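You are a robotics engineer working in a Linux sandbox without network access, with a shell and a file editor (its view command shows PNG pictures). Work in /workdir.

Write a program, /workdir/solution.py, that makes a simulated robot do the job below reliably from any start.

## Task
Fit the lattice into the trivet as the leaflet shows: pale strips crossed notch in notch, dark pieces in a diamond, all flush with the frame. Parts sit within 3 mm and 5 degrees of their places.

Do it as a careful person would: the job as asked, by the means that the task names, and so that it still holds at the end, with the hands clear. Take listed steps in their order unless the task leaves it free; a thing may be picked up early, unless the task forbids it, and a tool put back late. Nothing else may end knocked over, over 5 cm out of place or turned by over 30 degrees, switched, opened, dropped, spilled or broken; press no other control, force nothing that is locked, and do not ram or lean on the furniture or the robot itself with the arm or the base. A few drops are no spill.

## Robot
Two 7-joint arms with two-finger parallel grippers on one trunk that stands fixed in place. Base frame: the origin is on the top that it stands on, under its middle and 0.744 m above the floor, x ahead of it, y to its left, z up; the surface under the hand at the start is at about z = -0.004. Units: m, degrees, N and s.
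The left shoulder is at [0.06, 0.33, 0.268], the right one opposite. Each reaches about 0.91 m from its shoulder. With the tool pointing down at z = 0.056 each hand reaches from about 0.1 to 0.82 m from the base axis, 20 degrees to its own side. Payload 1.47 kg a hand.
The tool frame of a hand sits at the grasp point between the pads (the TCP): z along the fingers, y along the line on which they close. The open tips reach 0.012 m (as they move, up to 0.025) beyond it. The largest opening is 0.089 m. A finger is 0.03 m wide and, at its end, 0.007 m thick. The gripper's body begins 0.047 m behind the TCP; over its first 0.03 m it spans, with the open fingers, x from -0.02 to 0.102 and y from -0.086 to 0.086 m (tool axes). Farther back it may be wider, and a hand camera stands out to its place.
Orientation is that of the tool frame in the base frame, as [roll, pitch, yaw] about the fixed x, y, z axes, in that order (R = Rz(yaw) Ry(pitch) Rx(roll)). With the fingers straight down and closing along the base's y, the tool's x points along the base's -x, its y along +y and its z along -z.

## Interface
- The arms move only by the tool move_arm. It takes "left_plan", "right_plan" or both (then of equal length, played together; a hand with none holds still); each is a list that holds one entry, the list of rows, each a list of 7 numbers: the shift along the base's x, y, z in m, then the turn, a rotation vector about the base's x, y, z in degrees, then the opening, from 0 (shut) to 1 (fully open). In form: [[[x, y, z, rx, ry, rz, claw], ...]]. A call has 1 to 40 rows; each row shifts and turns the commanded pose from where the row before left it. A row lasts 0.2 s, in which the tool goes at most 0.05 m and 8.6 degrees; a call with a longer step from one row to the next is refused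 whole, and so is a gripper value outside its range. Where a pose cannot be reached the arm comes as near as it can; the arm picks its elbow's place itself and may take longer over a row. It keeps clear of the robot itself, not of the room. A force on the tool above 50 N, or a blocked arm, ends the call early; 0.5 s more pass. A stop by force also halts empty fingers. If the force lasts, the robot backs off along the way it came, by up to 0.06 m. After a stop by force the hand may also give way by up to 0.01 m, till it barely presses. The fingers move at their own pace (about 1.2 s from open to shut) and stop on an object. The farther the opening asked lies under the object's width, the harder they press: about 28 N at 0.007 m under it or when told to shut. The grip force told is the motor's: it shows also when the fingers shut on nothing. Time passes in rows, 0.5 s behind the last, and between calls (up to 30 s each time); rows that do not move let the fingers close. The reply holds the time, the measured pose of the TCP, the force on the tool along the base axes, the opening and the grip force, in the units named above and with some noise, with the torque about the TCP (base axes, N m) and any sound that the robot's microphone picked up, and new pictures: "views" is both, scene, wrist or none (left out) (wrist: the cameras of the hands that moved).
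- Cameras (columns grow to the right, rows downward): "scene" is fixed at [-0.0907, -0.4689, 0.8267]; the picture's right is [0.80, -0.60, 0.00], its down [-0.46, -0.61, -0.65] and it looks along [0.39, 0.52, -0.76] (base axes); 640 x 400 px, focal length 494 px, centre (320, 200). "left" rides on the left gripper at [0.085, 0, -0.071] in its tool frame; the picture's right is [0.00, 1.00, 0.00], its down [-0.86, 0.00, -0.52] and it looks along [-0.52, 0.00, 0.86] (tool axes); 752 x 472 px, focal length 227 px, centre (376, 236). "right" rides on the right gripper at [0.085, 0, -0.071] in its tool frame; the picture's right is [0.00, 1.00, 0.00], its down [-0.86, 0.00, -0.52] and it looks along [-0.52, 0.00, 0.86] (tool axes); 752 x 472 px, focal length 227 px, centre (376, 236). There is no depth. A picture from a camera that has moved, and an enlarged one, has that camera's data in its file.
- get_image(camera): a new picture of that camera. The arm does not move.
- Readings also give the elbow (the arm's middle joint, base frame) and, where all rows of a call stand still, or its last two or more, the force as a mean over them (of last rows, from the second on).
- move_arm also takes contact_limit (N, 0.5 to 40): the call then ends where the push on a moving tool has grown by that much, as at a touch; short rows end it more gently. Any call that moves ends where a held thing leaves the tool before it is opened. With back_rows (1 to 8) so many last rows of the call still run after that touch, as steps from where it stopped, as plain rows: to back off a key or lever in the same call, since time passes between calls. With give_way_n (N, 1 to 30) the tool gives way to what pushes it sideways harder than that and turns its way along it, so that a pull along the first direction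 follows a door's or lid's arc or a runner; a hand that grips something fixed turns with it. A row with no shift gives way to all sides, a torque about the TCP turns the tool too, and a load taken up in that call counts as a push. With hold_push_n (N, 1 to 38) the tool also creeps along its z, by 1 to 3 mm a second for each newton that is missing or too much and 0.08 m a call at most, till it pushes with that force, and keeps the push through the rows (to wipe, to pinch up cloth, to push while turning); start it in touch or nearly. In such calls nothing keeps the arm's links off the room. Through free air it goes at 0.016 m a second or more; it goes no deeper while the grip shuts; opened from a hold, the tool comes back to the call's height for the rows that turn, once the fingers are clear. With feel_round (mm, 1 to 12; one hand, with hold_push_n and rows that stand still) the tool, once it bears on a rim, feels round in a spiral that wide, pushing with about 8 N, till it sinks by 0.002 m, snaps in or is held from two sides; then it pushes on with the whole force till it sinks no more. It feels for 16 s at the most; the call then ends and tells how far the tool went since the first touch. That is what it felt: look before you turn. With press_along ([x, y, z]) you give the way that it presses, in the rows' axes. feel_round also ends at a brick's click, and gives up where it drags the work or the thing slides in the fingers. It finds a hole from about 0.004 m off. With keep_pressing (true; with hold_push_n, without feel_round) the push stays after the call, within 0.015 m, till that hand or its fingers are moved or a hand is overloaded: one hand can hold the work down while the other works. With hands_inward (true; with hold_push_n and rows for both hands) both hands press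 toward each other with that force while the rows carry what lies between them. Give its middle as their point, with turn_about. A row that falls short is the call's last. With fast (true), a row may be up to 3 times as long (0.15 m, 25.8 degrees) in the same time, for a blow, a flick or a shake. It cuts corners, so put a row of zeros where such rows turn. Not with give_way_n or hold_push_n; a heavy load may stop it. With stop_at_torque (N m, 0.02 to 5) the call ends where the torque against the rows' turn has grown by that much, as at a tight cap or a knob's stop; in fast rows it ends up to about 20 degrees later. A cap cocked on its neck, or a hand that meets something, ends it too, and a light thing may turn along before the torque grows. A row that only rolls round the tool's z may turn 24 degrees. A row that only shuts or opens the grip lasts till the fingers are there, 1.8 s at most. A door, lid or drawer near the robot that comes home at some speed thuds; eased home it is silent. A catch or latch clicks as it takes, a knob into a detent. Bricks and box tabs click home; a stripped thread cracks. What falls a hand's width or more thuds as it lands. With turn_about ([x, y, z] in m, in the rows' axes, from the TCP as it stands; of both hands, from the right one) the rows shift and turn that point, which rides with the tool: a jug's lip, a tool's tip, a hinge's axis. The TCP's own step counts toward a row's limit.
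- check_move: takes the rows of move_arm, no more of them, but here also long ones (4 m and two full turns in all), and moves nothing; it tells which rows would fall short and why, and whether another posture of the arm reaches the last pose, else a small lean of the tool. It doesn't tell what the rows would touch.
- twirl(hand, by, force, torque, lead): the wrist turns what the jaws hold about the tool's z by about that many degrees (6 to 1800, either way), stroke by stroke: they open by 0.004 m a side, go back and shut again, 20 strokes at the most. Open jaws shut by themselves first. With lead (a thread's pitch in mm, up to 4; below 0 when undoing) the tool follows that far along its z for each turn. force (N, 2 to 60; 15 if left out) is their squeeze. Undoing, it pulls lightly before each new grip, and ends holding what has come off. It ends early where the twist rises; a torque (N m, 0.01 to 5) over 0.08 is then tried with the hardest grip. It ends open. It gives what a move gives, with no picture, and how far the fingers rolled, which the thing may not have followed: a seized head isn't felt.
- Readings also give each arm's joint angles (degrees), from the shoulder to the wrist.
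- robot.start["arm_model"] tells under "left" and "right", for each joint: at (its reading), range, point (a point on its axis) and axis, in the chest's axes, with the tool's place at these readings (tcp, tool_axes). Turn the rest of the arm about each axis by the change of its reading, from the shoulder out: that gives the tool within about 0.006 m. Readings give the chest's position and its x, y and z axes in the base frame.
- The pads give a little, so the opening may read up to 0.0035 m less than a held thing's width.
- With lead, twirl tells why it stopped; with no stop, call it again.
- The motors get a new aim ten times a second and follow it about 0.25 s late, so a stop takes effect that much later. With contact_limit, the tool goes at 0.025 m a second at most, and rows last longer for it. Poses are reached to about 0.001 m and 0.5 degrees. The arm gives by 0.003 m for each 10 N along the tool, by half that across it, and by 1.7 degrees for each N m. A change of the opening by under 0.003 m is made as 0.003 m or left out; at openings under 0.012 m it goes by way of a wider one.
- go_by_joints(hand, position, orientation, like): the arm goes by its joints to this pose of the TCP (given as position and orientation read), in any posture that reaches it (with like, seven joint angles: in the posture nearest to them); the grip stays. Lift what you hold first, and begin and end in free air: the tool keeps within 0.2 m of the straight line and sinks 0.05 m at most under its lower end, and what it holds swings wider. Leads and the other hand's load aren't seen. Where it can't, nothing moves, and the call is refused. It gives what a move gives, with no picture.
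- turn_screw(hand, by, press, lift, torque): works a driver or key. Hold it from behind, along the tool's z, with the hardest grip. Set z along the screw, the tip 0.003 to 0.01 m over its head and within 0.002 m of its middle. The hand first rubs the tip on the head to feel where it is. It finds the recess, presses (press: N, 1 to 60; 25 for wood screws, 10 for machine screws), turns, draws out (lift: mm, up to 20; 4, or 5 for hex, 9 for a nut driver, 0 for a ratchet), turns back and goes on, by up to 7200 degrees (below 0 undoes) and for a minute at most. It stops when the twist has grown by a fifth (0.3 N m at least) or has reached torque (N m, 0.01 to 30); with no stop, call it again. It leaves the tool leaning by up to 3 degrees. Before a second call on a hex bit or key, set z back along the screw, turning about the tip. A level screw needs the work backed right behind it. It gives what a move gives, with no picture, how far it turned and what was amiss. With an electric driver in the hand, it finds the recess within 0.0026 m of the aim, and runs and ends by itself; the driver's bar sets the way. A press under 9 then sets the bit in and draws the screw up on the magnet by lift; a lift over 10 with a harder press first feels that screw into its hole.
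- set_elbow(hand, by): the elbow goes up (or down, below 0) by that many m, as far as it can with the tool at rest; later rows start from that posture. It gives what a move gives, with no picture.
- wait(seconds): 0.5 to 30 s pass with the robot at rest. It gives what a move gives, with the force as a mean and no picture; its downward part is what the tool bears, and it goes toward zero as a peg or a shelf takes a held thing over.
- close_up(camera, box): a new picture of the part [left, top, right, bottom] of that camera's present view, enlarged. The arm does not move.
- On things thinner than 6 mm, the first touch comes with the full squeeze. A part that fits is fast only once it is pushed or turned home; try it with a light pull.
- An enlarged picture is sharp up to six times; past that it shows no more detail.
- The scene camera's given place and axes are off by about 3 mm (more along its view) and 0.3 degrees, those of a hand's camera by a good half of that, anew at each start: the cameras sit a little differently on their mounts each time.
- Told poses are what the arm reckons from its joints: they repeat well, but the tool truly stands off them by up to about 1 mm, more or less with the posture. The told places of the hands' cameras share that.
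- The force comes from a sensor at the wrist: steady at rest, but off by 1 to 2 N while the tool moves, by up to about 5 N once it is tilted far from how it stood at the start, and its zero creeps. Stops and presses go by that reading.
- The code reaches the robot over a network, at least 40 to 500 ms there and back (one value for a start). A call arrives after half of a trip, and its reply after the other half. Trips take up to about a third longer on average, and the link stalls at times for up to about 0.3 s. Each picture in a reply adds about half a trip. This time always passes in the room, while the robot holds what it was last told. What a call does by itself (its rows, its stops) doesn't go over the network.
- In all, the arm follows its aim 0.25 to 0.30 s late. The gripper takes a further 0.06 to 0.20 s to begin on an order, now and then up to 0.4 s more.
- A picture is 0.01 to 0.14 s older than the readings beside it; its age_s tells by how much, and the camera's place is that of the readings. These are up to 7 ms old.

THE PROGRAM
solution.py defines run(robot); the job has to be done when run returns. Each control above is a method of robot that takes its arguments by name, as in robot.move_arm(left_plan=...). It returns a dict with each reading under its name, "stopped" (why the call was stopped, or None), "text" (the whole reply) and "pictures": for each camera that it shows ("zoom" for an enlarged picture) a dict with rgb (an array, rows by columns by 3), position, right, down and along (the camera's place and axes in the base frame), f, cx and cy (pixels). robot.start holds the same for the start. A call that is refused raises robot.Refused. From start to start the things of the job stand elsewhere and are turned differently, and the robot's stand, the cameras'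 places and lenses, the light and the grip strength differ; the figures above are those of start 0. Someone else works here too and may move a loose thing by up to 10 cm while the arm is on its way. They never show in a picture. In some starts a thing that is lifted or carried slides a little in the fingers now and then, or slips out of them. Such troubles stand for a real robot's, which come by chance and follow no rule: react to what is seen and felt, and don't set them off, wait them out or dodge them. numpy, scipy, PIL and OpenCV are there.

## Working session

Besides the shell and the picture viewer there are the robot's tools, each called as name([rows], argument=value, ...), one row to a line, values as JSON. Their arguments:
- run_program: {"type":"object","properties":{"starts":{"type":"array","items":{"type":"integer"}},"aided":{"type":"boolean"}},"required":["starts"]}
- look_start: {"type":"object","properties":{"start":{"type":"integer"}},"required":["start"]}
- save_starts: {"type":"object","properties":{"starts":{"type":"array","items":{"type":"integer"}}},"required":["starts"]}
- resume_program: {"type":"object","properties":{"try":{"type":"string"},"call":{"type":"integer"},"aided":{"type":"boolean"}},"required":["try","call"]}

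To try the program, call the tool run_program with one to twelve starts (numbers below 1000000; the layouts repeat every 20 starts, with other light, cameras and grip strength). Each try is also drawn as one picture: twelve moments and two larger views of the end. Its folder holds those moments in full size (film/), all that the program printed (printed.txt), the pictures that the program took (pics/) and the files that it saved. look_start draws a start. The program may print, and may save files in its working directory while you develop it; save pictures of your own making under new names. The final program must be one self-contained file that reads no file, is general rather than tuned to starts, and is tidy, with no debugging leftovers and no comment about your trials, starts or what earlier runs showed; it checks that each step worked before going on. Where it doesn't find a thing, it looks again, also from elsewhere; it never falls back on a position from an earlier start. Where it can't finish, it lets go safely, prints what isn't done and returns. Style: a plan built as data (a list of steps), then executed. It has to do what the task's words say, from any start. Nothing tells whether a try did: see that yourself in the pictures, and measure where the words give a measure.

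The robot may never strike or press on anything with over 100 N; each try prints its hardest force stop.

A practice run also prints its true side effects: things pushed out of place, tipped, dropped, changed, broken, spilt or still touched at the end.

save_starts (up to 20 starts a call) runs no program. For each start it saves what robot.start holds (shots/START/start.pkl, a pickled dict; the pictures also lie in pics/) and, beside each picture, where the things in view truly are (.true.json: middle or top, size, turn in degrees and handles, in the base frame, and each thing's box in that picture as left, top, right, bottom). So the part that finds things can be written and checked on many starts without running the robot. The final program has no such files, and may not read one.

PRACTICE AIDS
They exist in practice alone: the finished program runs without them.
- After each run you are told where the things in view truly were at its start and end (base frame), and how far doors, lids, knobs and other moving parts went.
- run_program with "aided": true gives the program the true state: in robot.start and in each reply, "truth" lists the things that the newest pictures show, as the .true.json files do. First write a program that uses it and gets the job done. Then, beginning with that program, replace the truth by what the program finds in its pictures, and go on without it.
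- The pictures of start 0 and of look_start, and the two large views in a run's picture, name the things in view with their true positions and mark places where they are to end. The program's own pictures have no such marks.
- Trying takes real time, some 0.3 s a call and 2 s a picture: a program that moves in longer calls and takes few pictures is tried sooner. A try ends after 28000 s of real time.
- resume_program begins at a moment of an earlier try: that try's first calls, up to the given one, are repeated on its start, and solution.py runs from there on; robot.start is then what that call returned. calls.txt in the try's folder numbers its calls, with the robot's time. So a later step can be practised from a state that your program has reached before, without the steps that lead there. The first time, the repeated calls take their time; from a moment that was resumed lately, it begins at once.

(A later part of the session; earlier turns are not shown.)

```bash
cd /workdir && cat src/e_job.py
```

```text
# ---------------------------------------------------------------- the job

TRIES = 10
LOOK_OPENING = 0.014
NARROW_OPENING = 0.012
FLUSH = 0.0012
ENTRY_SHIFTS = ((-0.2, 0), (-0.6, 0.7), (-0.6, -0.7), (0.6, 0))
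TRAVEL_HEIGHT = 0.065
HANDOVER_GAP = 0.034
HANDOVER_OFFSET = 0.006
SURVEY = ((0.07, 0.0), (-0.07, 0.0), (-0.09, 0.15), (0.09, 0.15), (0.07, 0.30), (-0.07, 0.30))
ROUND_VIEWS = ((-0.10, -0.07, 90), (0.07, -0.10, 180), (0.07, 0.10, 180), (-0.03, 0.10, 225))
OVERLOOKS = ((0.33, 0.0, 0.28), (0.27, 0.08, 0.36), (0.40, -0.08, 0.36))


@dataclass(eq=False)
class Step:
    """One part to be fitted, with its seat in the frame (mm of the kit's proportions, degrees)."""
    name: str
    kind: str
    x: float
    y: float
    yaw: float
    notches: int = 0


def make_plan():
    """The leaflet's steps: lower strips, upper strips, then the diamond's left and right half."""
    lines = (PITCH, 0, -PITCH)
    plan = [Step(f"lower strip {n}", "strip", x, 0, 90, notches=1) for n, x in enumerate(lines, 1)]
    plan += [Step(f"upper strip {n}", "strip", 0, -y, 0, notches=-1) for n, y in enumerate(lines, 1)]
    near, far = PITCH / 2, (PITCH + THICK / 2 + FRAME_INNER) / 2
    cells = ((far, near), (near, far), (-near, far), (-far, near))
    for half, side in (("left", 1), ("right", -1)):
        plan += [Step(f"{half} piece {n}", "piece", x, side * y, -45 * side * np.sign(x))
                 for n, (x, y) in enumerate(cells, 1)]
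    return plan


@dataclass
class Grip:
    """A tool pose in a part's levelled axes, with the part's width there and how short the fingers may stop.

    A makeshift grip only serves to bring the part into the open.
    """
    tool: np.ndarray
    width: float
    opening: float
    spare: float
    cost: float
    makeshift: bool


def grips_on(kit, part, offsets, depths, margins, leans=None, by_ends=False, makeshift=False):
    """All grips from these choices (mm and degrees, each with its cost)."""
    half_length, (half_width, top) = kit.half_length[part.kind], kit.section(part)
    width, yaws = (2 * half_length, (90, 270)) if by_ends else (2 * half_width, (0, 180))
    leans = leans or {0: 0}
    for yaw, offset, depth, margin, lean in itertools.product(yaws, offsets, depths, margins, leans):
        tool = pointing_down((0, 0, top - depth * MM), yaw) @ spin(x=lean) @ shift(offset * MM, 0, -TIP)
        tool[2, 3] += part.place[2, 0] * np.clip(tool[0, 3], 0.009 - half_length, half_length - 0.009)
        cost = offsets[offset] + depths[depth] + margins[margin] + leans[lean] + 18 * makeshift
        yield Grip(tool, width, max(width + margin * MM, NARROW_OPENING), max(depth - 6.5, 1.5) * MM, cost, makeshift)


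def proper_grips(kit, part, step):
    """A standing part is taken by its faces; a lying one by its edges near an end, to be handed over."""
    if part.fallen:
        return
    if not part.upright:
        reach = HANDOVER_GAP - HANDOVER_OFFSET if part.kind == "piece" else HANDOVER_GAP + 0.008
        yield from grips_on(kit, part, {-reach / MM: 0, reach / MM: 1}, {THICK - 0.5: 0}, {8: 0, 4: 1})
        return
    mid_cell = PITCH / 2 * kit.unit / MM
    offsets = {0: {0: 0, 7: 2, -7: 3, 14: 5, -14: 7}, 1: {0: 0, 12: 1, 24: 2, 36: 5}, -1: {mid_cell: 0, 0: 6}}
    depths = {8: 0, 6.5: 2} if part.kind == "piece" else {9.5: 0, 8: 1, 6.5: 3}
    yield from grips_on(kit, part, offsets[step.notches], depths, {8: 0, 5.5: 1}, {0: 0, -14: 3, 14: 3})


def makeshift_grips(kit, part):
    """Any part may be taken as it lies anywhere along it, and a level piece also by its ends."""
    offsets = {share * kit.half_length[part.kind] / MM: 6 * abs(share) for share in np.linspace(-0.95, 0.95, 15)}
    depths = {9: 0, THICK - 0.5: 3} if part.fallen or part.upright else {THICK - 0.5: 0}
    yield from grips_on(kit, part, offsets, depths, {10: 0, 5: 3}, makeshift=True)
    if part.kind == "piece" and abs(part.place[2, 0]) < 0.05:
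        offsets = {offset: 2 + abs(offset) / 4 for offset in range(-12, 13, 4)}
        yield from grips_on(kit, part, offsets, depths, {8: 0, 4: 2}, by_ends=True, makeshift=True)


class Job:
    """The hands, with what is known of the kit: the loose parts, the steps done and obstacles that were felt."""

    def __init__(self, robot, plan):
        self.plan = plan
        self.left, self.right = Hand(robot, "left"), Hand(robot, "right")
        self.kit = None
        self.parts = []
        self.done = []
        self.bumps = []
        self.up_to_date = False

    def other(self, hand):
        return self.right if hand is self.left else self.left

    def park(self, hand):
        if not hand.parked:
            if not hand.load:
                hand.opening = LOOK_OPENING
            hand.go(pointing_down((0.33, hand.sign * 0.42, 0.28), hand.sign * 90))
            hand.parked = True

    def find_frame(self, hand):
        """Finds the frame from high up, and sizes it with a second picture from nearer by."""
        rim = Rim(MM)
        for x, y, z in OVERLOOKS:
            hand.go(pointing_down((x, hand.sign * y, z), 0))
            views = [hand.view((376, 150), 1.4)]
            guess = spot_frame(views[0])

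            def place(step, view):
                return between(view.camera, guess @ nudge(step)) @ pose(np.eye(3) * (1 + step[6] / 100))

            fit = align(views, rim, place, [20, 20, 0, 0, 0, 5, 8], (10, 6, 4, 2, 1.5), BRIGHTER)
            if fit.support < 0.3:
                continue
            hand.go(pointing_down(carry(guess @ nudge(fit.step), (0, 0, 0.17)), 0))
            views.append(hand.view((376, 150), 1.4))
            fit = align(views, rim, place, [20, 20, 20, 0, 0, 5, 8], (8, 5, 3, 2, 1.5), BRIGHTER, start=fit.step)
            print('find', fit.step.round(2), round(fit.support, 2))
            if fit.support > 0.5:
                return guess @ nudge(fit.step), MM * (1 + fit.step[6] / 100), views
        raise Failed("the frame was not found")

    def calibrate(self, hand):
        """Finds the frame, its size and the camera's true place on the hand."""
        self.park(self.other(hand))
        guess, unit, views = self.find_frame(hand)
        for yaw in (0, 90, 180):
            hand.go(guess @ pointing_down((0, 0, 0.08), hand.sign * yaw))
            views.append(hand.view((376, 190), 1.2))

        def mount(step):
            return shift(*step[7:9] * MM) @ pose(turn(step[9:]) @ CAMERA_AXES, hand.told_camera)

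        def place(step, view):
            size = pose(np.eye(3) * (1 + step[6] / 100))
            return between(view.tool @ mount(step), guess @ nudge(step)) @ size

        spread = [10, 10, 10, 0, 0, 2, 3, 3, 3, 0.3, 0.3, 0.3]
        fit = align(views, Rim(unit), place, spread, (5, 3, 2, 1, 0.7), BRIGHTER)
        print('cal', fit.step.round(2), round(fit.support, 2))
        if fit.support < 0.6:
            raise Failed("the frame is not seen clearly")
        unit *= 1 + fit.step[6] / 100
        self.kit = Kit((unit + self.kit.unit) / 2 if self.kit else unit)
        frame = guess @ nudge(fit.step)
        spot = frame @ pointing_down(np.array([-FRAME_OUTER - FRAME_INNER, PITCH, 0]) / 2 * unit, hand.sign * 90)
        hand.opening = 0.0
        hand.go(shift(z=TIP + 0.014) @ spot)
        if hand.feel(shift(z=TIP - 0.010) @ spot, 3):
            raise Failed("the frame's rim was not felt")
        rise = hand.measured[2, 3] - TIP - frame[2, 3]
        hand.frame, hand.mount = shift(z=rise) @ frame, shift(z=-rise) @ mount(fit.step)
        colour = board_colour(self.kit, hand.frame, views)
        hand.gains = hand.gains * BOARD_TINT * colour[1] / colour
        print('rise', hand.gains.round(2), rise, unit, hand.frame[:3, 3], heading(hand.frame))
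        hand.opening = LOOK_OPENING
        hand.go(shift(z=TIP + 0.08) @ spot)

    def awkwardness(self, hand, tool):
        """A cost for straining the arm and for nearing the leaflet, which leans back behind the board."""
        corners = carry(tool, np.vstack([box((-0.03, 0.03), (-0.07, 0.07), (-0.047, -0.15)),
                                         box((0.105,), (-0.03, 0.03), (-0.05, -0.12))]))
        limit = BOARD_HALF[0] * self.kit.unit + 0.02 + 0.48 * (corners[:, 2] - self.kit.board)
        gap = (limit - corners[:, 0])[np.abs(corners[:, 1]) < 0.25].min(initial=1.0)
        return hand.strain(hand.frame @ tool) + max(0, 10 - gap / MM) / 2

    def travel(self, hand, goal):
        """Goes to a pose in the frame's axes, above the parts, and turns only well clear of the leaflet."""
        start, end = between(hand.frame, hand.aim), goal.copy()
        stops = []
        for stop in (start, end):
            stop[2, 3] = max(stop[2, 3], TRAVEL_HEIGHT)
            back = stop.copy()
            if abs(hand.yaw_change(hand.frame @ goal)) > 10:
                back[0, 3] = min(back[0, 3], 0.075)
            stops.append((stop, back))
        for stop in (*stops[0], *stops[1][::-1], goal):
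            if np.abs(step_of(between(hand.aim, hand.frame @ stop))).max() > 1:
                hand.go(hand.frame @ stop)

    def frame_in_place(self):
        """Whether both hands know the frame, and it still stands there."""
        if self.left.frame is None:
            return False
        self.travel(self.left, pointing_down((0, 0, 0.12), 90))
        with contextlib.suppress(Failed):
            return np.abs(step_of(between(self.left.frame, self.measure_frame(self.left)))).max() < 3
        return False

    def survey(self, hand):
        """Looks over the hand's half of the board and notes the loose parts there; returns the pictures."""
        self.park(self.other(hand))
        views = []
        for x, y in SURVEY:
            self.travel(hand, pointing_down((x, hand.sign * (y + 0.085), 0.21), hand.sign * 90))
            views.append(hand.view((376, 128), 1.85))
        found = parts_on_board(self.kit, hand.frame, views, (0, hand.sign * 0.195), (0.18, 0.245))
        print('survey', ' '.join('%s(%d,%d,%d|%d|%.2f)' % (p.kind[0], *p.place[:3, 3] * 1e3, round(p.place[2, 2]), p.support) for p in found))
        self.parts += [part for part in found if not self.kit.overlaps(part, self.parts)]
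        return views

    def search(self, hand, views):
        """Looks at the frame from four sides and notes missing parts, however they lie."""
        self.park(self.other(hand))
        for x, y, yaw in ROUND_VIEWS:
            eye = pointing_down((x, hand.sign * y, 0.28), hand.sign * yaw)
            self.travel(hand, eye @ shift(*-hand.told_camera))
            views.append(hand.view_of(carry(hand.frame, square(0.13, 0))))
        for kind in self.missing():
            part = fallen_part(self.kit, hand.frame, views, self.parts + self.seated(), kind)
            if part:
                print('NOTE fallen', kind, (part.place[:3, 3] * 1e3).round(), Rotation.from_matrix(part.place[:3, :3]).as_euler('xyz', degrees=True).round(), round(part.support, 2))
                self.parts.append(part)

    def missing(self):
        """The kinds of the parts that are neither fitted nor known to lie about."""
        needed = Counter(step.kind for step in self.plan if step not in self.done)
        return list((needed - Counter(part.kind for part in self.parts)).elements())

    def take_stock(self):
        """Finds the frame and all the loose parts anew."""
        self.park(self.left)
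        self.park(self.right)
        if not self.frame_in_place():
            self.calibrate(self.right)
            self.calibrate(self.left)
        self.parts = []
        views = {hand: self.survey(hand) for hand in (self.left, self.right)}
        for hand in (self.left, self.right):
            if self.missing():
                self.search(hand, views[hand])

    def seated(self):
        return [Part(step.kind, self.seat(step)) for step in self.done]

    def obstacles(self, but=None):
        parts = [carry(part.place, self.kit.solid[part.kind].points)
                 for part in self.parts + self.seated() if part is not but]
        return np.vstack([self.kit.walls, *parts, *self.bumps])

    def seat(self, step):
        place = shift(step.x * self.kit.unit, step.y * self.kit.unit, -self.kit.half_height) @ spin(z=step.yaw)
        return place @ spin(x=180) if step.notches < 0 else place

    def best_grip(self, hand, part, step):
        """The grip that suits the arm, brings the notches the right way up and keeps clear of everything."""
        level, obstacles = levelled(part.place), self.obstacles(but=part)
        grips = [*proper_grips(self.kit, part, step), *makeshift_grips(self.kit, part)]
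        for grip in grips:
            grip.tool = between(hand.frame @ level, hand.within_reach(hand.frame @ level @ grip.tool))
            held = between(level @ grip.tool, part.place)
            notches = part.place[2, 2] if part.upright else 0 if grip.makeshift else self.offered_edge(hand, held)
            grip.cost += self.awkwardness(hand, level @ grip.tool)
            grip.cost += 20 * (not part.upright) + 200 * (notches * step.notches < 0)
        best = None
        for grip in sorted(grips, key=lambda grip: grip.cost):
            if best and grip.cost > best.cost:
                break
            room = min(clearance(level @ grip.tool, opening, obstacles) for opening in (grip.opening, grip.width))
            grip.cost += 4 * max(0, 2.5 - room / MM) + 20 * max(0, -room / MM)
            best = min(best or grip, grip, key=lambda grip: grip.cost)
        return best

    def sight(self, hand, part, grip):
        """Hovers over a part and measures its place anew."""
        hand.opening = grip.opening
        views = []
        for height in (0.075,) if part.upright else (0.075, 0.035):
            self.travel(hand, shift(z=height) @ levelled(part.place) @ grip.tool)
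            views.append(hand.view_of(carry(hand.frame @ part.place, self.kit.solid[part.kind].points), margin=25))
        seen = outline_fit(self.kit, hand.frame, views, part, (6, 4, 3, 2, 1.5))
        print('sight', step_of(between(part.place, seen.place)).round(1), round(seen.support, 2), 'cost', round(grip.cost, 1))
        if seen.support < 0.55:
            raise Failed("the part is no longer where it was")
        part.place = seen.place

    def reach_down(self, hand, part, grip):
        """Lowers the open fingers round a part, and notes anything that they meet too early."""
        tool = hand.frame @ levelled(part.place) @ grip.tool @ shift(z=tip_retreat(grip.width))
        hand.go(tool @ shift(z=-0.03 if grip.makeshift else -0.02))
        if not hand.feel(tool if part.upright or grip.makeshift else tool @ shift(z=2 * MM), 3, pace=0.003):
            short = hand.measured[2, 3] - tool[2, 3]
            print('pick touched', round(short * 1e3, 1))
            if short > grip.spare:
                self.bumps.append(carry(between(hand.frame, hand.measured), fingertips(grip.opening)))
                raise Failed("the fingers met something on the way down")

    def close_on(self, hand, kind, place, *widths):
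        """Shuts the fingers on a part at a place in the frame's axes, and checks how wide it is."""
        hand.set_opening(0.0)
        print('grip', hand.width, hand.reading('contact_force'))
        if not min(widths) - 0.002 < hand.width < max(widths) + 0.0015:
            hand.set_opening(max(min(widths), hand.width) + 0.008)
            raise Failed("the fingers did not close on the part")
        hand.load = Part(kind, in_jaws(between(hand.measured, hand.frame @ place)))

    def pick(self, hand, part, grip):
        self.sight(hand, part, grip)
        self.reach_down(hand, part, grip)
        self.close_on(hand, part.kind, part.place, 2 * (self.kit.half_thick if part.upright else self.kit.half_height))
        self.parts.remove(part)
        hand.go(shift(z=0.03) @ hand.aim, pace=0.01)
        self.inspect(hand)

    def bring_into_open(self, hand, part, grip):
        """Takes a part that has fallen or is hemmed in, and sets it down where there is room."""
        if part.fallen:
            hand.opening = grip.opening
            self.travel(hand, shift(z=0.06) @ levelled(part.place) @ grip.tool)
        else:
            self.sight(hand, part, grip)
        self.reach_down(hand, part, grip)
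        place = levelled(part.place) @ spin(x=0 if part.upright else 90)
        self.close_on(hand, part.kind, place, 2 * self.kit.half_thick, 2 * self.kit.half_height, grip.width)
        self.parts.remove(part)
        hand.go(shift(z=0.06) @ hand.aim, pace=0.01)
        self.put_down(hand)

    def inspect(self, hand, doubt=1):
        """Measures how the part sits in the fingers."""
        part = hand.load
        view = hand.view_of(carry(hand.measured @ part.place, self.kit.solid[part.kind].points), margin=20)
        part.place = held_pose(self.kit, view, part.kind, part.place, doubt)

    def offered_edge(self, giver, held):
        """Which edge of a part that is held flat will face the other hand: +1 for the notched one."""
        return giver.sign * np.sign(held[1, 2])

    def hand_over(self, giver):
        """Passes a part that is held by its edges to the other hand, which takes it by its faces."""
        taker, kit, kind, held = self.other(giver), self.kit, giver.load.kind, giver.load.place
        spot = shift(0, giver.sign * 0.22, 0.05)
        self.travel(giver, spot @ pointing_down((0, 0, TIP), 180))
        giver.go(giver.frame @ spot @ spin(x=-45 * giver.sign) @ pointing_down((0, 0, 0), 180) @ shift(*-held[:3, 3]))
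        place = between(giver.frame, giver.measured) @ held
        edge = spin(x=90 - 90 * self.offered_edge(giver, held))
        aside = np.sign(np.linalg.inv(held)[0, 3]) * -HANDOVER_OFFSET * (kind == "piece")
        grips = [edge @ pointing_down((aside, 0, kit.half_height - 0.009 + TIP), yaw) for yaw in (0, 180)]
        tool = taker.frame @ max((place @ grip for grip in grips), key=lambda tool: tool[0, 0])
        taker.opening = 0.02
        self.travel(taker, spot @ pointing_down((0, taker.sign * 0.17, 0.11), 180))
        taker.go(tool @ shift(z=-0.06))
        taker.go(tool @ shift(z=-0.02))
        if not taker.feel(tool, 4, pace=0.004):
            raise Failed("the hands met")
        self.close_on(taker, kind, place, 2 * kit.half_thick)
        giver.let_go(2 * kit.half_height + 0.012)
        giver.go(giver.aim @ shift(z=-0.06), pace=0.02)
        self.park(giver)
        taker.go(taker.frame @ pointing_down((0.03, taker.sign * 0.2, TRAVEL_HEIGHT), 180))
        self.inspect(taker, doubt=4)

    def measure_frame(self, hand):
        """The frame's pose as the hand's camera sees it from where it is now."""
        views = [hand.view((376, 200), 1.3)]
        frame, fit = locate(views, self.kit.rim, hand.frame, [2, 2, 0.5, 0.05, 0.05, 1], (4, 3, 2, 1, 0.7), BRIGHTER)
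        print('frame', fit.step.round(2), round(fit.support, 2))
        if fit.support < 0.45:
            raise Failed("the frame is not where it was")
        return frame

    def best_way_round(self, hand, place):
        """The place for the held part, turned end for end or upside down as suits the hand."""
        def cost(candidate):
            tool = candidate @ np.linalg.inv(hand.load.place)
            return self.awkwardness(hand, tool) + 1000 * tool[2, 2]

        return min((place @ spin(z=yaw) @ spin(x=roll) for yaw in (0, 180) for roll in (0, 90, 180, 270)), key=cost)

    def level_on_rim(self, hand, seat):
        """Rests a strip on the rim beside its slots, which levels it in the fingers and tells its height."""
        on_rim = hand.frame @ shift(z=2 * self.kit.half_height) @ seat @ shift(y=0.010)
        tool = on_rim @ np.linalg.inv(hand.load.place)
        hand.go(shift(z=0.010) @ tool)
        if hand.feel(shift(z=-0.010) @ tool, 10):
            raise Failed("the strip did not meet the rim")
        early = hand.measured[2, 3] - tool[2, 3]
        print('level', round(early * 1e3, 1))
        hand.load.place = between(shift(z=early) @ tool, on_rim)
        hand.go(shift(z=0.008) @ hand.aim)

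    def room_to_lower(self, tool):
        """How deep the part can go before the fingers meet the frame or the lattice."""
        if clearance(tool, NARROW_OPENING, self.obstacles()) > 2 * MM:
            return 2 * self.kit.half_height
        tips = carry(tool, box((-FINGER_HALF_WIDTH, FINGER_HALF_WIDTH), (0,), (TIP,)))
        return 2 * self.kit.half_height + tips[:, 2].min() - 1.5 * MM

    def lower(self, hand, step, tool, depth):
        """Lowers the held part by that depth toward where the tool would have it seated; returns whether it went.

        A strip would tip in the fingers rather than press, so it is wiggled past each mouth
        that it has to enter: the slots in the rim, and the notches of the strips below.
        """
        entry = shift(z=2 * self.kit.half_height) @ tool
        goal = shift(z=-depth) @ entry
        hand.go(shift(z=0.005) @ entry)
        if step.kind == "strip":
            hand.go(entry)
        elif hand.feel(goal, 5):
            return True
        hand.wiggle_down(3 * MM)
        notch = self.kit.half_height - MM / 2
        if step.notches < 0 and depth > notch + 3 * MM and hand.feel(shift(z=-notch) @ entry, 10):
            hand.wiggle_down(3 * MM)
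        free = hand.feel(goal, 10)
        print('lowered', free, hand.reading('contact_force'), round((hand.measured[2, 3] - goal[2, 3]) * 1e3, 1))
        return hand.measured[2, 3] - goal[2, 3] < 2 * MM

    def insert(self, hand, step):
        """Lines the held part up with its seat, lowers it in, lets go and sees to it that it is flush."""
        seat = self.best_way_round(hand, self.seat(step))
        hover = shift(z=2 * self.kit.half_height + 0.012) @ seat @ np.linalg.inv(hand.load.place)
        self.travel(hand, hover)
        for x, y in ENTRY_SHIFTS:
            if step.kind == "strip":
                self.level_on_rim(hand, seat)
                hand.go(hand.frame @ hover)
            frame = self.measure_frame(hand)
            tool = seat @ np.linalg.inv(hand.load.place)
            if self.lower(hand, step, frame @ tool @ shift(x * MM, y * MM), self.room_to_lower(tool)):
                break
            print('NOTE blocked')
            hand.go(frame @ hover, pace=0.01)
        else:
            raise Failed("the part does not go into its seat")
        proud = between(frame, hand.measured)[2, 3] - tool[2, 3]
        hand.let_go(NARROW_OPENING)
        hand.go(pose(hand.aim[:3, :3], [*hand.aim[:2, 3], frame[2, 3] + TIP + 0.02]), pace=0.01)
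        print('proud', round(proud * 1e3, 1))
        if proud > FLUSH / 2 and not self.press(hand, step, frame):
            raise Failed("the part is not flush in its seat")

    def press(self, hand, step, frame):
        """Presses a part home with the shut fingers; returns whether it is felt to be flush."""
        seat = self.seat(step)
        yaw = min((step.yaw, step.yaw + 180),
                  key=lambda yaw: abs(hand.yaw_change(frame @ pointing_down(seat[:3, 3], yaw))))
        hand.opening = 0.0
        for force in (8, 16, 28):
            heights = []
            for along in (0, -1.5, 1.5) if step.kind == "strip" else (0,):
                x, y, _ = carry(seat, (along * PITCH * self.kit.unit, 0, 0))
                spot = frame @ pointing_down((x, y, TIP), yaw)
                hand.go(shift(z=0.022) @ spot)
                hand.feel(shift(z=-0.008 - force / 2000) @ spot, force)
                heights.append(hand.measured[2, 3] - spot[2, 3])
                hand.go(shift(z=0.022) @ spot)
            print('pressed', (np.array(heights) * 1e3).round(1))
            if min(heights) < -2 * FLUSH:
                break
            if max(heights[-2:]) < FLUSH:
                return True
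        return False

    def sticks_in_seat(self, part, step):
        off = between(self.seat(step), part.place)
        in_line = np.abs(off[:2, 3]).max() < 3 * MM and abs(off[1, 0]) < 3 * MM / self.kit.half_length[part.kind]
        return part.kind == step.kind and part.upright and in_line and off[2, 3] < 1.7 * self.kit.half_height

    def free_spot(self, hand):
        """The nearest place on the hand's half of the board where its part has room all round."""
        kit, obstacles = self.kit, KDTree(self.obstacles()[:, :2])

        def merit(spot):
            spine = kit.spine(Part(hand.load.kind, spot))[:, :2]
            to_edge = (np.array(BOARD_HALF) * kit.unit - np.abs(spine)).min()
            reach = np.linalg.norm(hand.from_shoulder((hand.frame @ spot)[:3, 3]))
            room = min(obstacles.query(spine)[0].min(), 1.2 * to_edge, reach - 0.2, 0.65 - reach, 0.036)
            return room - 0.02 * np.linalg.norm((hand.frame @ spot - hand.aim)[:2, 3])

        spots = box(np.linspace(-0.1, 0.14, 13), hand.sign * np.linspace(0.16, 0.4, 13), (0, 90))
        return max((shift(x, y, kit.board) @ spin(z=yaw) for x, y, yaw in spots), key=merit)

    def put_down(self, hand, lean=0):
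        """Sets the held part down on the board; with a lean, it comes to lie on its face."""
        place = self.best_way_round(hand, self.free_spot(hand))
        tool = place @ spin(x=lean) @ np.linalg.inv(hand.load.place)
        self.travel(hand, shift(z=0.08) @ tool)
        hand.feel(hand.frame @ shift(z=-0.005) @ tool, 8, pace=0.004)
        hand.glide(shift(z=1.1 * MM) @ hand.aim)
        hand.let_go(hand.width + 0.007)
        hand.go(hand.aim @ shift(z=-0.04), pace=0.01)

    def withdraw(self):
        """Draws both hands back along their fingers and puts down what they hold."""
        for hand in (self.left, self.right):
            if not hand.parked:
                hand.glide(hand.aim @ shift(z=-0.04), pace=0.01)
        for hand in (self.left, self.right):
            if hand.load:
                self.park(self.other(hand))
                self.put_down(hand)

    def on_frame(self, part):
        return np.abs(self.kit.spine(part)[:, :2]).max(1).min() < FRAME_OUTER * self.kit.unit

    def hand_for(self, part):
        return self.left if part.place[1, 3] > (-0.1 if self.on_frame(part) else 0) else self.right

    def attempt(self, step):
        """Fits the step's part, unless something has to be put right first."""
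        in_the_way = [part for part in self.parts if self.on_frame(part)]
        choices = in_the_way or [part for part in self.parts if part.kind == step.kind]
        if not choices:
            raise Failed("no part for it is in sight")
        grips = {part: self.best_grip(self.hand_for(part), part, step) for part in choices}
        part = min(choices, key=lambda p: grips[p].cost + 5 * np.hypot(*p.place[:2, 3]) - 200 * p.place[2, 3])
        hand, grip = self.hand_for(part), grips[part]
        self.park(self.other(hand))
        if self.sticks_in_seat(part, step):
            self.travel(hand, pointing_down((*part.place[:2, 3], TRAVEL_HEIGHT), hand.sign * 135))
            if self.press(hand, step, hand.frame):
                self.parts.remove(part)
                return
        if grip.makeshift:
            print('NOTE fetch', step_of(grip.tool).round(), grip.opening, round(grip.cost, 1))
            self.bring_into_open(hand, part, grip)
            raise Failed("a part had to be brought into the open first")
        self.pick(hand, part, grip)
        if not part.upright:
            self.hand_over(hand)
            hand = self.other(hand)
        if step.notches * hand.load.place[2, 2] > 0:
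            self.put_down(hand, lean=30)
            raise Failed("the strip had to be turned over first")
        self.insert(hand, step)

    def carry_out(self, step):
        """Does a step; after any trouble it frees the hands, looks at everything again and tries anew."""
        for tries_left in reversed(range(TRIES)):
            try:
                if not self.up_to_date:
                    self.withdraw()
                    self.take_stock()
                    self.up_to_date = True
                self.attempt(step)
                self.done.append(step)
                return
            except Failed:
                print('TROUBLE', __import__('sys').exc_info()[1])
                self.up_to_date = False
                if not tries_left:
                    raise

    def stand_clear(self):
        """Puts down anything that is still held and takes both hands away."""
        for _ in range(3):
            with contextlib.suppress(Failed):
                self.withdraw()
                self.park(self.left)
                self.park(self.right)
                return


def run(robot):
    plan = make_plan()
    job = Job(robot, plan)
    try:
        for step in plan:
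            print('=====', step.name)
            job.carry_out(step)
    except Failed as trouble:
        print("Not done:", ", ".join(step.name for step in plan if step not in job.done), f"({trouble})")
    job.stand_clear()
```

```bash
cd /workdir && cat src/d_hand.py src/zdev.py dev/build.py dev/x_slip.py dev/ed.py
```

```text
# ---------------------------------------------------------------- a hand

class Hand:
    """One arm with its gripper and camera.

    aim is the pose that was last commanded, load the part in the fingers (its pose in the
    tool's axes), and frame the trivet's pose as this arm reckons it.
    """

    def __init__(self, robot, side):
        self.robot, self.side = robot, side
        self.sign = 1 if side == "left" else -1
        self.readings = robot.start
        self.aim = self.measured
        self.opening = self.width
        self.load = None
        picture = robot.start["pictures"][side]
        axes = camera_axes(picture) @ CAMERA_AXES.T
        self.told_camera = axes.T @ (picture["position"] - self.aim[:3, 3])
        self.mount = pose(CAMERA_AXES, self.told_camera)
        self.gains = np.ones(3, np.float32)
        self.frame = None
        self.parked = False

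    def reading(self, name):
        return np.array(self.readings[f"{self.side}_{name}"], float)

    @property
    def measured(self):
        axes = Rotation.from_euler("xyz", self.reading("orientation"), degrees=True).as_matrix()
        return pose(axes, self.reading("position"))

    @property
    def width(self):
        return float(self.reading("grip_width"))

    def wrist_angle(self, tool):
        """Roughly the last joint's angle at a pose; at +-180 the camera faces the shoulder."""
        x, y, _ = self.from_shoulder(tool[:3, 3])
        return self.sign * (lean_and_yaw(tool[:3, :3])[1] - math.degrees(math.atan2(y, x))) % 360 - 180

    def from_shoulder(self, point):
        """The level way from the arm's own base to a point."""
        return np.array([point[0] - SHOULDER[0], point[1] - self.sign * SHOULDER[1], 0])

    def strain(self, tool):
        """A cost that rises as the wrist nears its limit or the camera nears the arm's own base."""
        wrist = abs(self.wrist_angle(tool))
        gap = np.linalg.norm(self.from_shoulder(carry(tool, (0.1, 0, -0.08))))
        return wrist / 200 + max(0, wrist - 140) + max(0, 0.16 - gap) / MM

    def within_reach(self, tool):
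        """The pose, leaned outward about the fingertips where the elbow could not fold far enough."""
        way = self.from_shoulder(tool[:3, 3])
        lean = math.degrees(max(0, INNER_REACH - np.linalg.norm(way)) / WRIST_TO_TIP)
        return about(carry(tool, (0, 0, TIP)), np.cross(UP, way) / np.linalg.norm(way) * lean) @ tool

    def yaw_change(self, goal):
        """The turn about the vertical toward a pose, taken the way that the wrist can go."""
        change = lean_and_yaw(goal[:3, :3])[1] - lean_and_yaw(self.aim[:3, :3])[1]
        if np.linalg.norm(turn_of(between(self.aim, goal)[:3, :3])) < 20:
            return (change + 180) % 360 - 180
        wanted = self.sign * (self.wrist_angle(goal) - self.reading("joint angles")[6])
        return change + 360 * round((wanted - change) / 360)

    def call(self, control, **arguments):
        try:
            return control(**arguments)
        except self.robot.Refused as refusal:
            raise Failed(f"the robot refused a call: {refusal}") from refusal

    def play(self, rows, **limits):
        """Sends rows; returns whether all of them ran."""
        self.parked = False
        for first in range(0, len(rows), 40):
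            plan = [[*map(float, row), self.opening / MAX_OPENING] for row in rows[first:first + 40]]
            self.readings = self.call(self.robot.move_arm, **{f"{self.side}_plan": [plan]}, **limits)
            stopped = self.readings["stopped"] or ""
            if stopped:
                self.aim = self.measured
            if self.load and ("left the tool" in stopped or self.width < THICK * MM / 2):
                self.load = None
                raise Failed("the part slipped out of the fingers")
            if stopped:
                return False
        return True

    def glide(self, goal, pace=0.035, **limits):
        """Moves on a straight line, by at most pace a row; returns whether it arrived."""
        lean, yaw = lean_and_yaw(self.aim[:3, :3])
        tilt, swing = lean_and_yaw(goal[:3, :3])[0] - lean, self.yaw_change(goal)
        way = goal[:3, 3] - self.aim[:3, 3]
        count = math.ceil(max(np.linalg.norm(way) / pace, (abs(swing) + np.linalg.norm(tilt)) / 8, 1))
        shares = np.linspace(0, 1, count + 1)
        if count > 3 and not limits:
            shares = np.interp(np.arange(count + 3), [0, 1, 2, count, count + 1, count + 2],
                               np.array([0, 0.3, 1, count - 1, count - 0.3, count]) / count)
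        axes = [turn(lean + tilt * s) @ turn(UP * (yaw + swing * s)) @ DOWNWARD for s in shares]
        rows = [[*way * share, *turn_of(b @ a.T)] for share, a, b in zip(np.diff(shares), axes, axes[1:])]
        start, self.aim = self.aim, goal.copy()
        arrived = self.play(rows, **limits)
        if not arrived and "as much as was asked" in self.readings["stopped"]:
            share = (self.measured - start)[:3, 3] @ way / (way @ way)
            self.aim = pose(goal[:3, :3], start[:3, 3] + way * share)
        return arrived

    def error(self, goal):
        """How far the measured pose is from a goal, in m and degrees."""
        off = between(goal, self.measured)
        return np.linalg.norm(off[:3, 3]), np.linalg.norm(turn_of(off[:3, :3]))

    def go(self, goal, pace=0.035):
        """Moves through free air and makes sure of having arrived; after a stop it only goes on upward."""
        for _ in range(2):
            self.glide(goal, pace)
            distance, angle = self.error(goal)
            if distance < 2.5 * MM and angle < 1.5:
                self.aim = goal @ nudge(step_of(between(goal, self.measured)) / 5)
                return
            self.aim = self.measured
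            if self.readings["stopped"] and goal[2, 3] - self.aim[2, 3] < 0.9 * distance:
                break
        raise Failed(f"the {self.side} hand did not get where it should")

    def feel(self, goal, force, pace=0.002):
        """Moves slowly till it meets that force; returns whether the way was free."""
        free = self.glide(goal, pace, contact_limit=force)
        if free and "out of reach" in self.readings["text"]:
            self.aim = self.measured
            raise Failed(f"the {self.side} hand does not reach that far")
        return free

    def wiggle_down(self, depth, radius=2 * MM, turns=3):
        """Sinks by the depth, the second half of it in a widening spiral."""
        shares = np.linspace(0, 1, 8 * turns + 1)
        angles = 2 * math.pi * turns * shares
        spiral = np.column_stack([radius * shares * np.cos(angles), radius * shares * np.sin(angles),
                                  -depth * (1 + shares) / 2])
        path = np.vstack([(0, 0, 0), spiral, (0, 0, -depth)])
        self.aim = shift(z=-depth) @ self.aim
        self.play([[*row, 0, 0, 0] for row in np.diff(path, axis=0)])

    def set_opening(self, opening):
        self.opening = opening
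        self.play([[0] * 6])

    def let_go(self, opening):
        self.load = None
        self.set_opening(opening)

    def view(self, middle=(376, 236), zoom=1.0):
        half = np.array([376, 236]) / zoom
        middle = np.clip(middle, half, [752, 472] - half)
        corners = [float(value) for value in (*(middle - half), *(middle + half))]
        return View(self.call(self.robot.close_up, camera=self.side, box=corners)["pictures"]["zoom"], self)

    def view_of(self, points, margin=10):
        """The closest picture that holds these points of the base frame."""
        local = carry(np.linalg.inv(self.measured @ self.mount), points)
        lens = self.robot.start["pictures"][self.side]
        pixels = local[:, :2] / np.maximum(local[:, 2:], 0.01) * lens["f"] + [lens["cx"], lens["cy"]]
        low, high = pixels.min(0).clip(0) - margin, pixels.max(0).clip(None, [752, 472]) + margin
        return self.view((low + high) / 2, float(np.clip(([752, 472] / (high - low)).min(), 1.05, 6)))


import pickle as _pickle, builtins as _b, time as _time, traceback as _tb
class _Recorder:
    def __init__(self, robot):
        self._robot, self.start, self.Refused, self.log = robot, robot.start, robot.Refused, []
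    def __getattr__(self, name):
        def call(**kw):
            try:
                reply = getattr(self._robot, name)(**kw)
            except self.Refused as e:
                self.log.append((name, kw, ('refused', str(e)))); print('REFUSED', name, e); raise
            self.log.append((name, kw, reply))
            if reply.get('stopped') and 'as much as was asked' not in reply['stopped']: print('STOPPED', reply['stopped'])
            return reply
        return call
def debug_truth(hand, held):
    things = hand.robot.log[-1][2].get('truth')
    if things:
        W = hand.measured @ held
        o = min(things, key=lambda o: np.linalg.norm(W[:3, 3] - o['centre']))
        print('  truth-held', (hand.measured[:3, :3].T @ (o['centre'] - W[:3, 3]) * 1e3).round(1), 'tilt', o['tilt'], round((o['foot_top_z'][1] - o['foot_top_z'][0]) * 1e3), 'mine', round(math.degrees(math.acos(abs(W[2, 2]))), 1))
_run = run
def run(robot):
    rec = _Recorder(robot); out = open('out.txt', 'w'); cases = []
    globals()['print'] = lambda *a, **k: _b.print(f'[{len(rec.log)}]', *a, file=out, flush=True)
    init = View.__init__
    def new_init(self, picture, hand):
        init(self, picture, hand); self.index = len(rec.log) - 1; self.width = hand.width
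    View.__init__ = new_init
    def plain(a):
        if isinstance(a, View): return ('view', a.index, a.width, a.hand.side)
        if isinstance(a, Hand): return ('hand', a.side)
        if isinstance(a, Job): return ('job', [plain(p) for p in a.parts], [s.name for s in a.done])
        if isinstance(a, Kit): return ('kit',)
        if isinstance(a, Part): return ('part', a.kind, a.place.copy(), a.support, a.fallen)
        if isinstance(a, Step): return ('step', a.name)
        if isinstance(a, list): return [plain(x) for x in a]
        return a if isinstance(a, (np.ndarray, str, float, int, tuple, type(None))) else None
    jobs = []
    job_init = Job.__init__
    def new_job(self, *a): job_init(self, *a); jobs.append(self)
    Job.__init__ = new_job
    def wrap(owner, name):
        old = getattr(owner, name, None) if owner else globals().get(name)
        if old is None: return
        def new(*a):
            j = jobs[0]
            cases.append((name, len(rec.log), [plain(x) for x in a], j.kit.unit, {h.side: (h.frame, h.mount, h.told_camera, h.gains) for h in (j.left, j.right)}))
            return old(*a)
        setattr(owner, name, new) if owner else globals().__setitem__(name, new)
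    for name in ('held_pose', 'parts_on_board', 'fallen_part'): wrap(None, name)
    for name in ('measure_held', 'measure_frame'): wrap(Job, name)
    try:
        _run(rec)
    except BaseException:
        print(_tb.format_exc()); raise
    finally:
        for _, _, reply in rec.log:
            for picture in (reply.get('pictures') or {}).values() if isinstance(reply, dict) else ():
                picture['rgb'] = cv2.imencode('.png', picture['rgb'])[1]
        _pickle.dump((rec.start, rec.log), open('rec.pkl', 'wb')); _pickle.dump(cases, open('cases.pkl', 'wb')); out.close()
import glob,sys
dev='final' not in sys.argv
fs=[f for f in sorted(glob.glob('/workdir/src/*.py')) if not f.endswith('zdev.py')]
s=''.join(open(f).read() for f in fs)
open('/workdir/dev/sol.py','w').write(s)
extra=''.join(open(a).read() for a in sys.argv[1:] if a.endswith('.py'))
open('/workdir/solution.py','w').write(s+extra+(open('/workdir/src/zdev.py').read() if dev else ''))

_play, _insert, _state = Hand.play, Job.insert, {}
def _slip_play(self, rows, **limits):
    r = np.array(rows)
    if _state.get('armed') and self.load and np.linalg.norm(r[:, :2].sum(0)) > 0.06:
        _state['armed'] = False
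        k = max(int(len(rows) * _state['rng'].uniform(0.05, 0.95)) - 1, 0)
        print('NOTE injected slip at row', k, 'of', len(rows))
        self.load = None; self.parked = False; w = self.width + 0.006
        plan = [[*map(float, row), (w if i >= k else 0) / MAX_OPENING] for i, row in enumerate(rows[:k + 5])]
        self.readings = self.robot.move_arm(**{f"{self.side}_plan": [plan]}); self.opening = w; self.aim = self.measured
        raise Failed('injected slip')
    return _play(self, rows, **limits)
def _slip_insert(self, hand, step):
    if 'rng' not in _state:
        s = hand.robot.start
        rng = _state['rng'] = np.random.default_rng(int(abs(s['pictures']['scene']['position'][0]) * 1e6 + abs(s['right_position'][1]) * 1e4))
        _state['steps'] = {*rng.choice(6, 2, replace=False), *(6 + rng.choice(8, 3, replace=False))}
    n = self.plan.index(step)
    _state['armed'] = n in _state['steps']; _state['steps'].discard(n)
    return _insert(self, hand, step)
Hand.play, Job.insert = _slip_play, _slip_insert
class Ed:
    def __init__(s,name): s.p='/workdir/src/'+name; s.s=open(s.p).read()
    def __call__(s,a,b):
        assert s.s.count(a)==1,(s.s.count(a),a)
        s.s=s.s.replace(a,b); open(s.p,'w').write(s.s)
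    def span(s,a,z,b):
        """replace from a up to (not including) z"""
        assert s.s.count(a)==1,(s.s.count(a),a)
        i=s.s.index(a); j=s.s.index(z,i+1) if z else len(s.s)
        s.s=s.s[:i]+b+s.s[j:]; open(s.p,'w').write(s.s)
```

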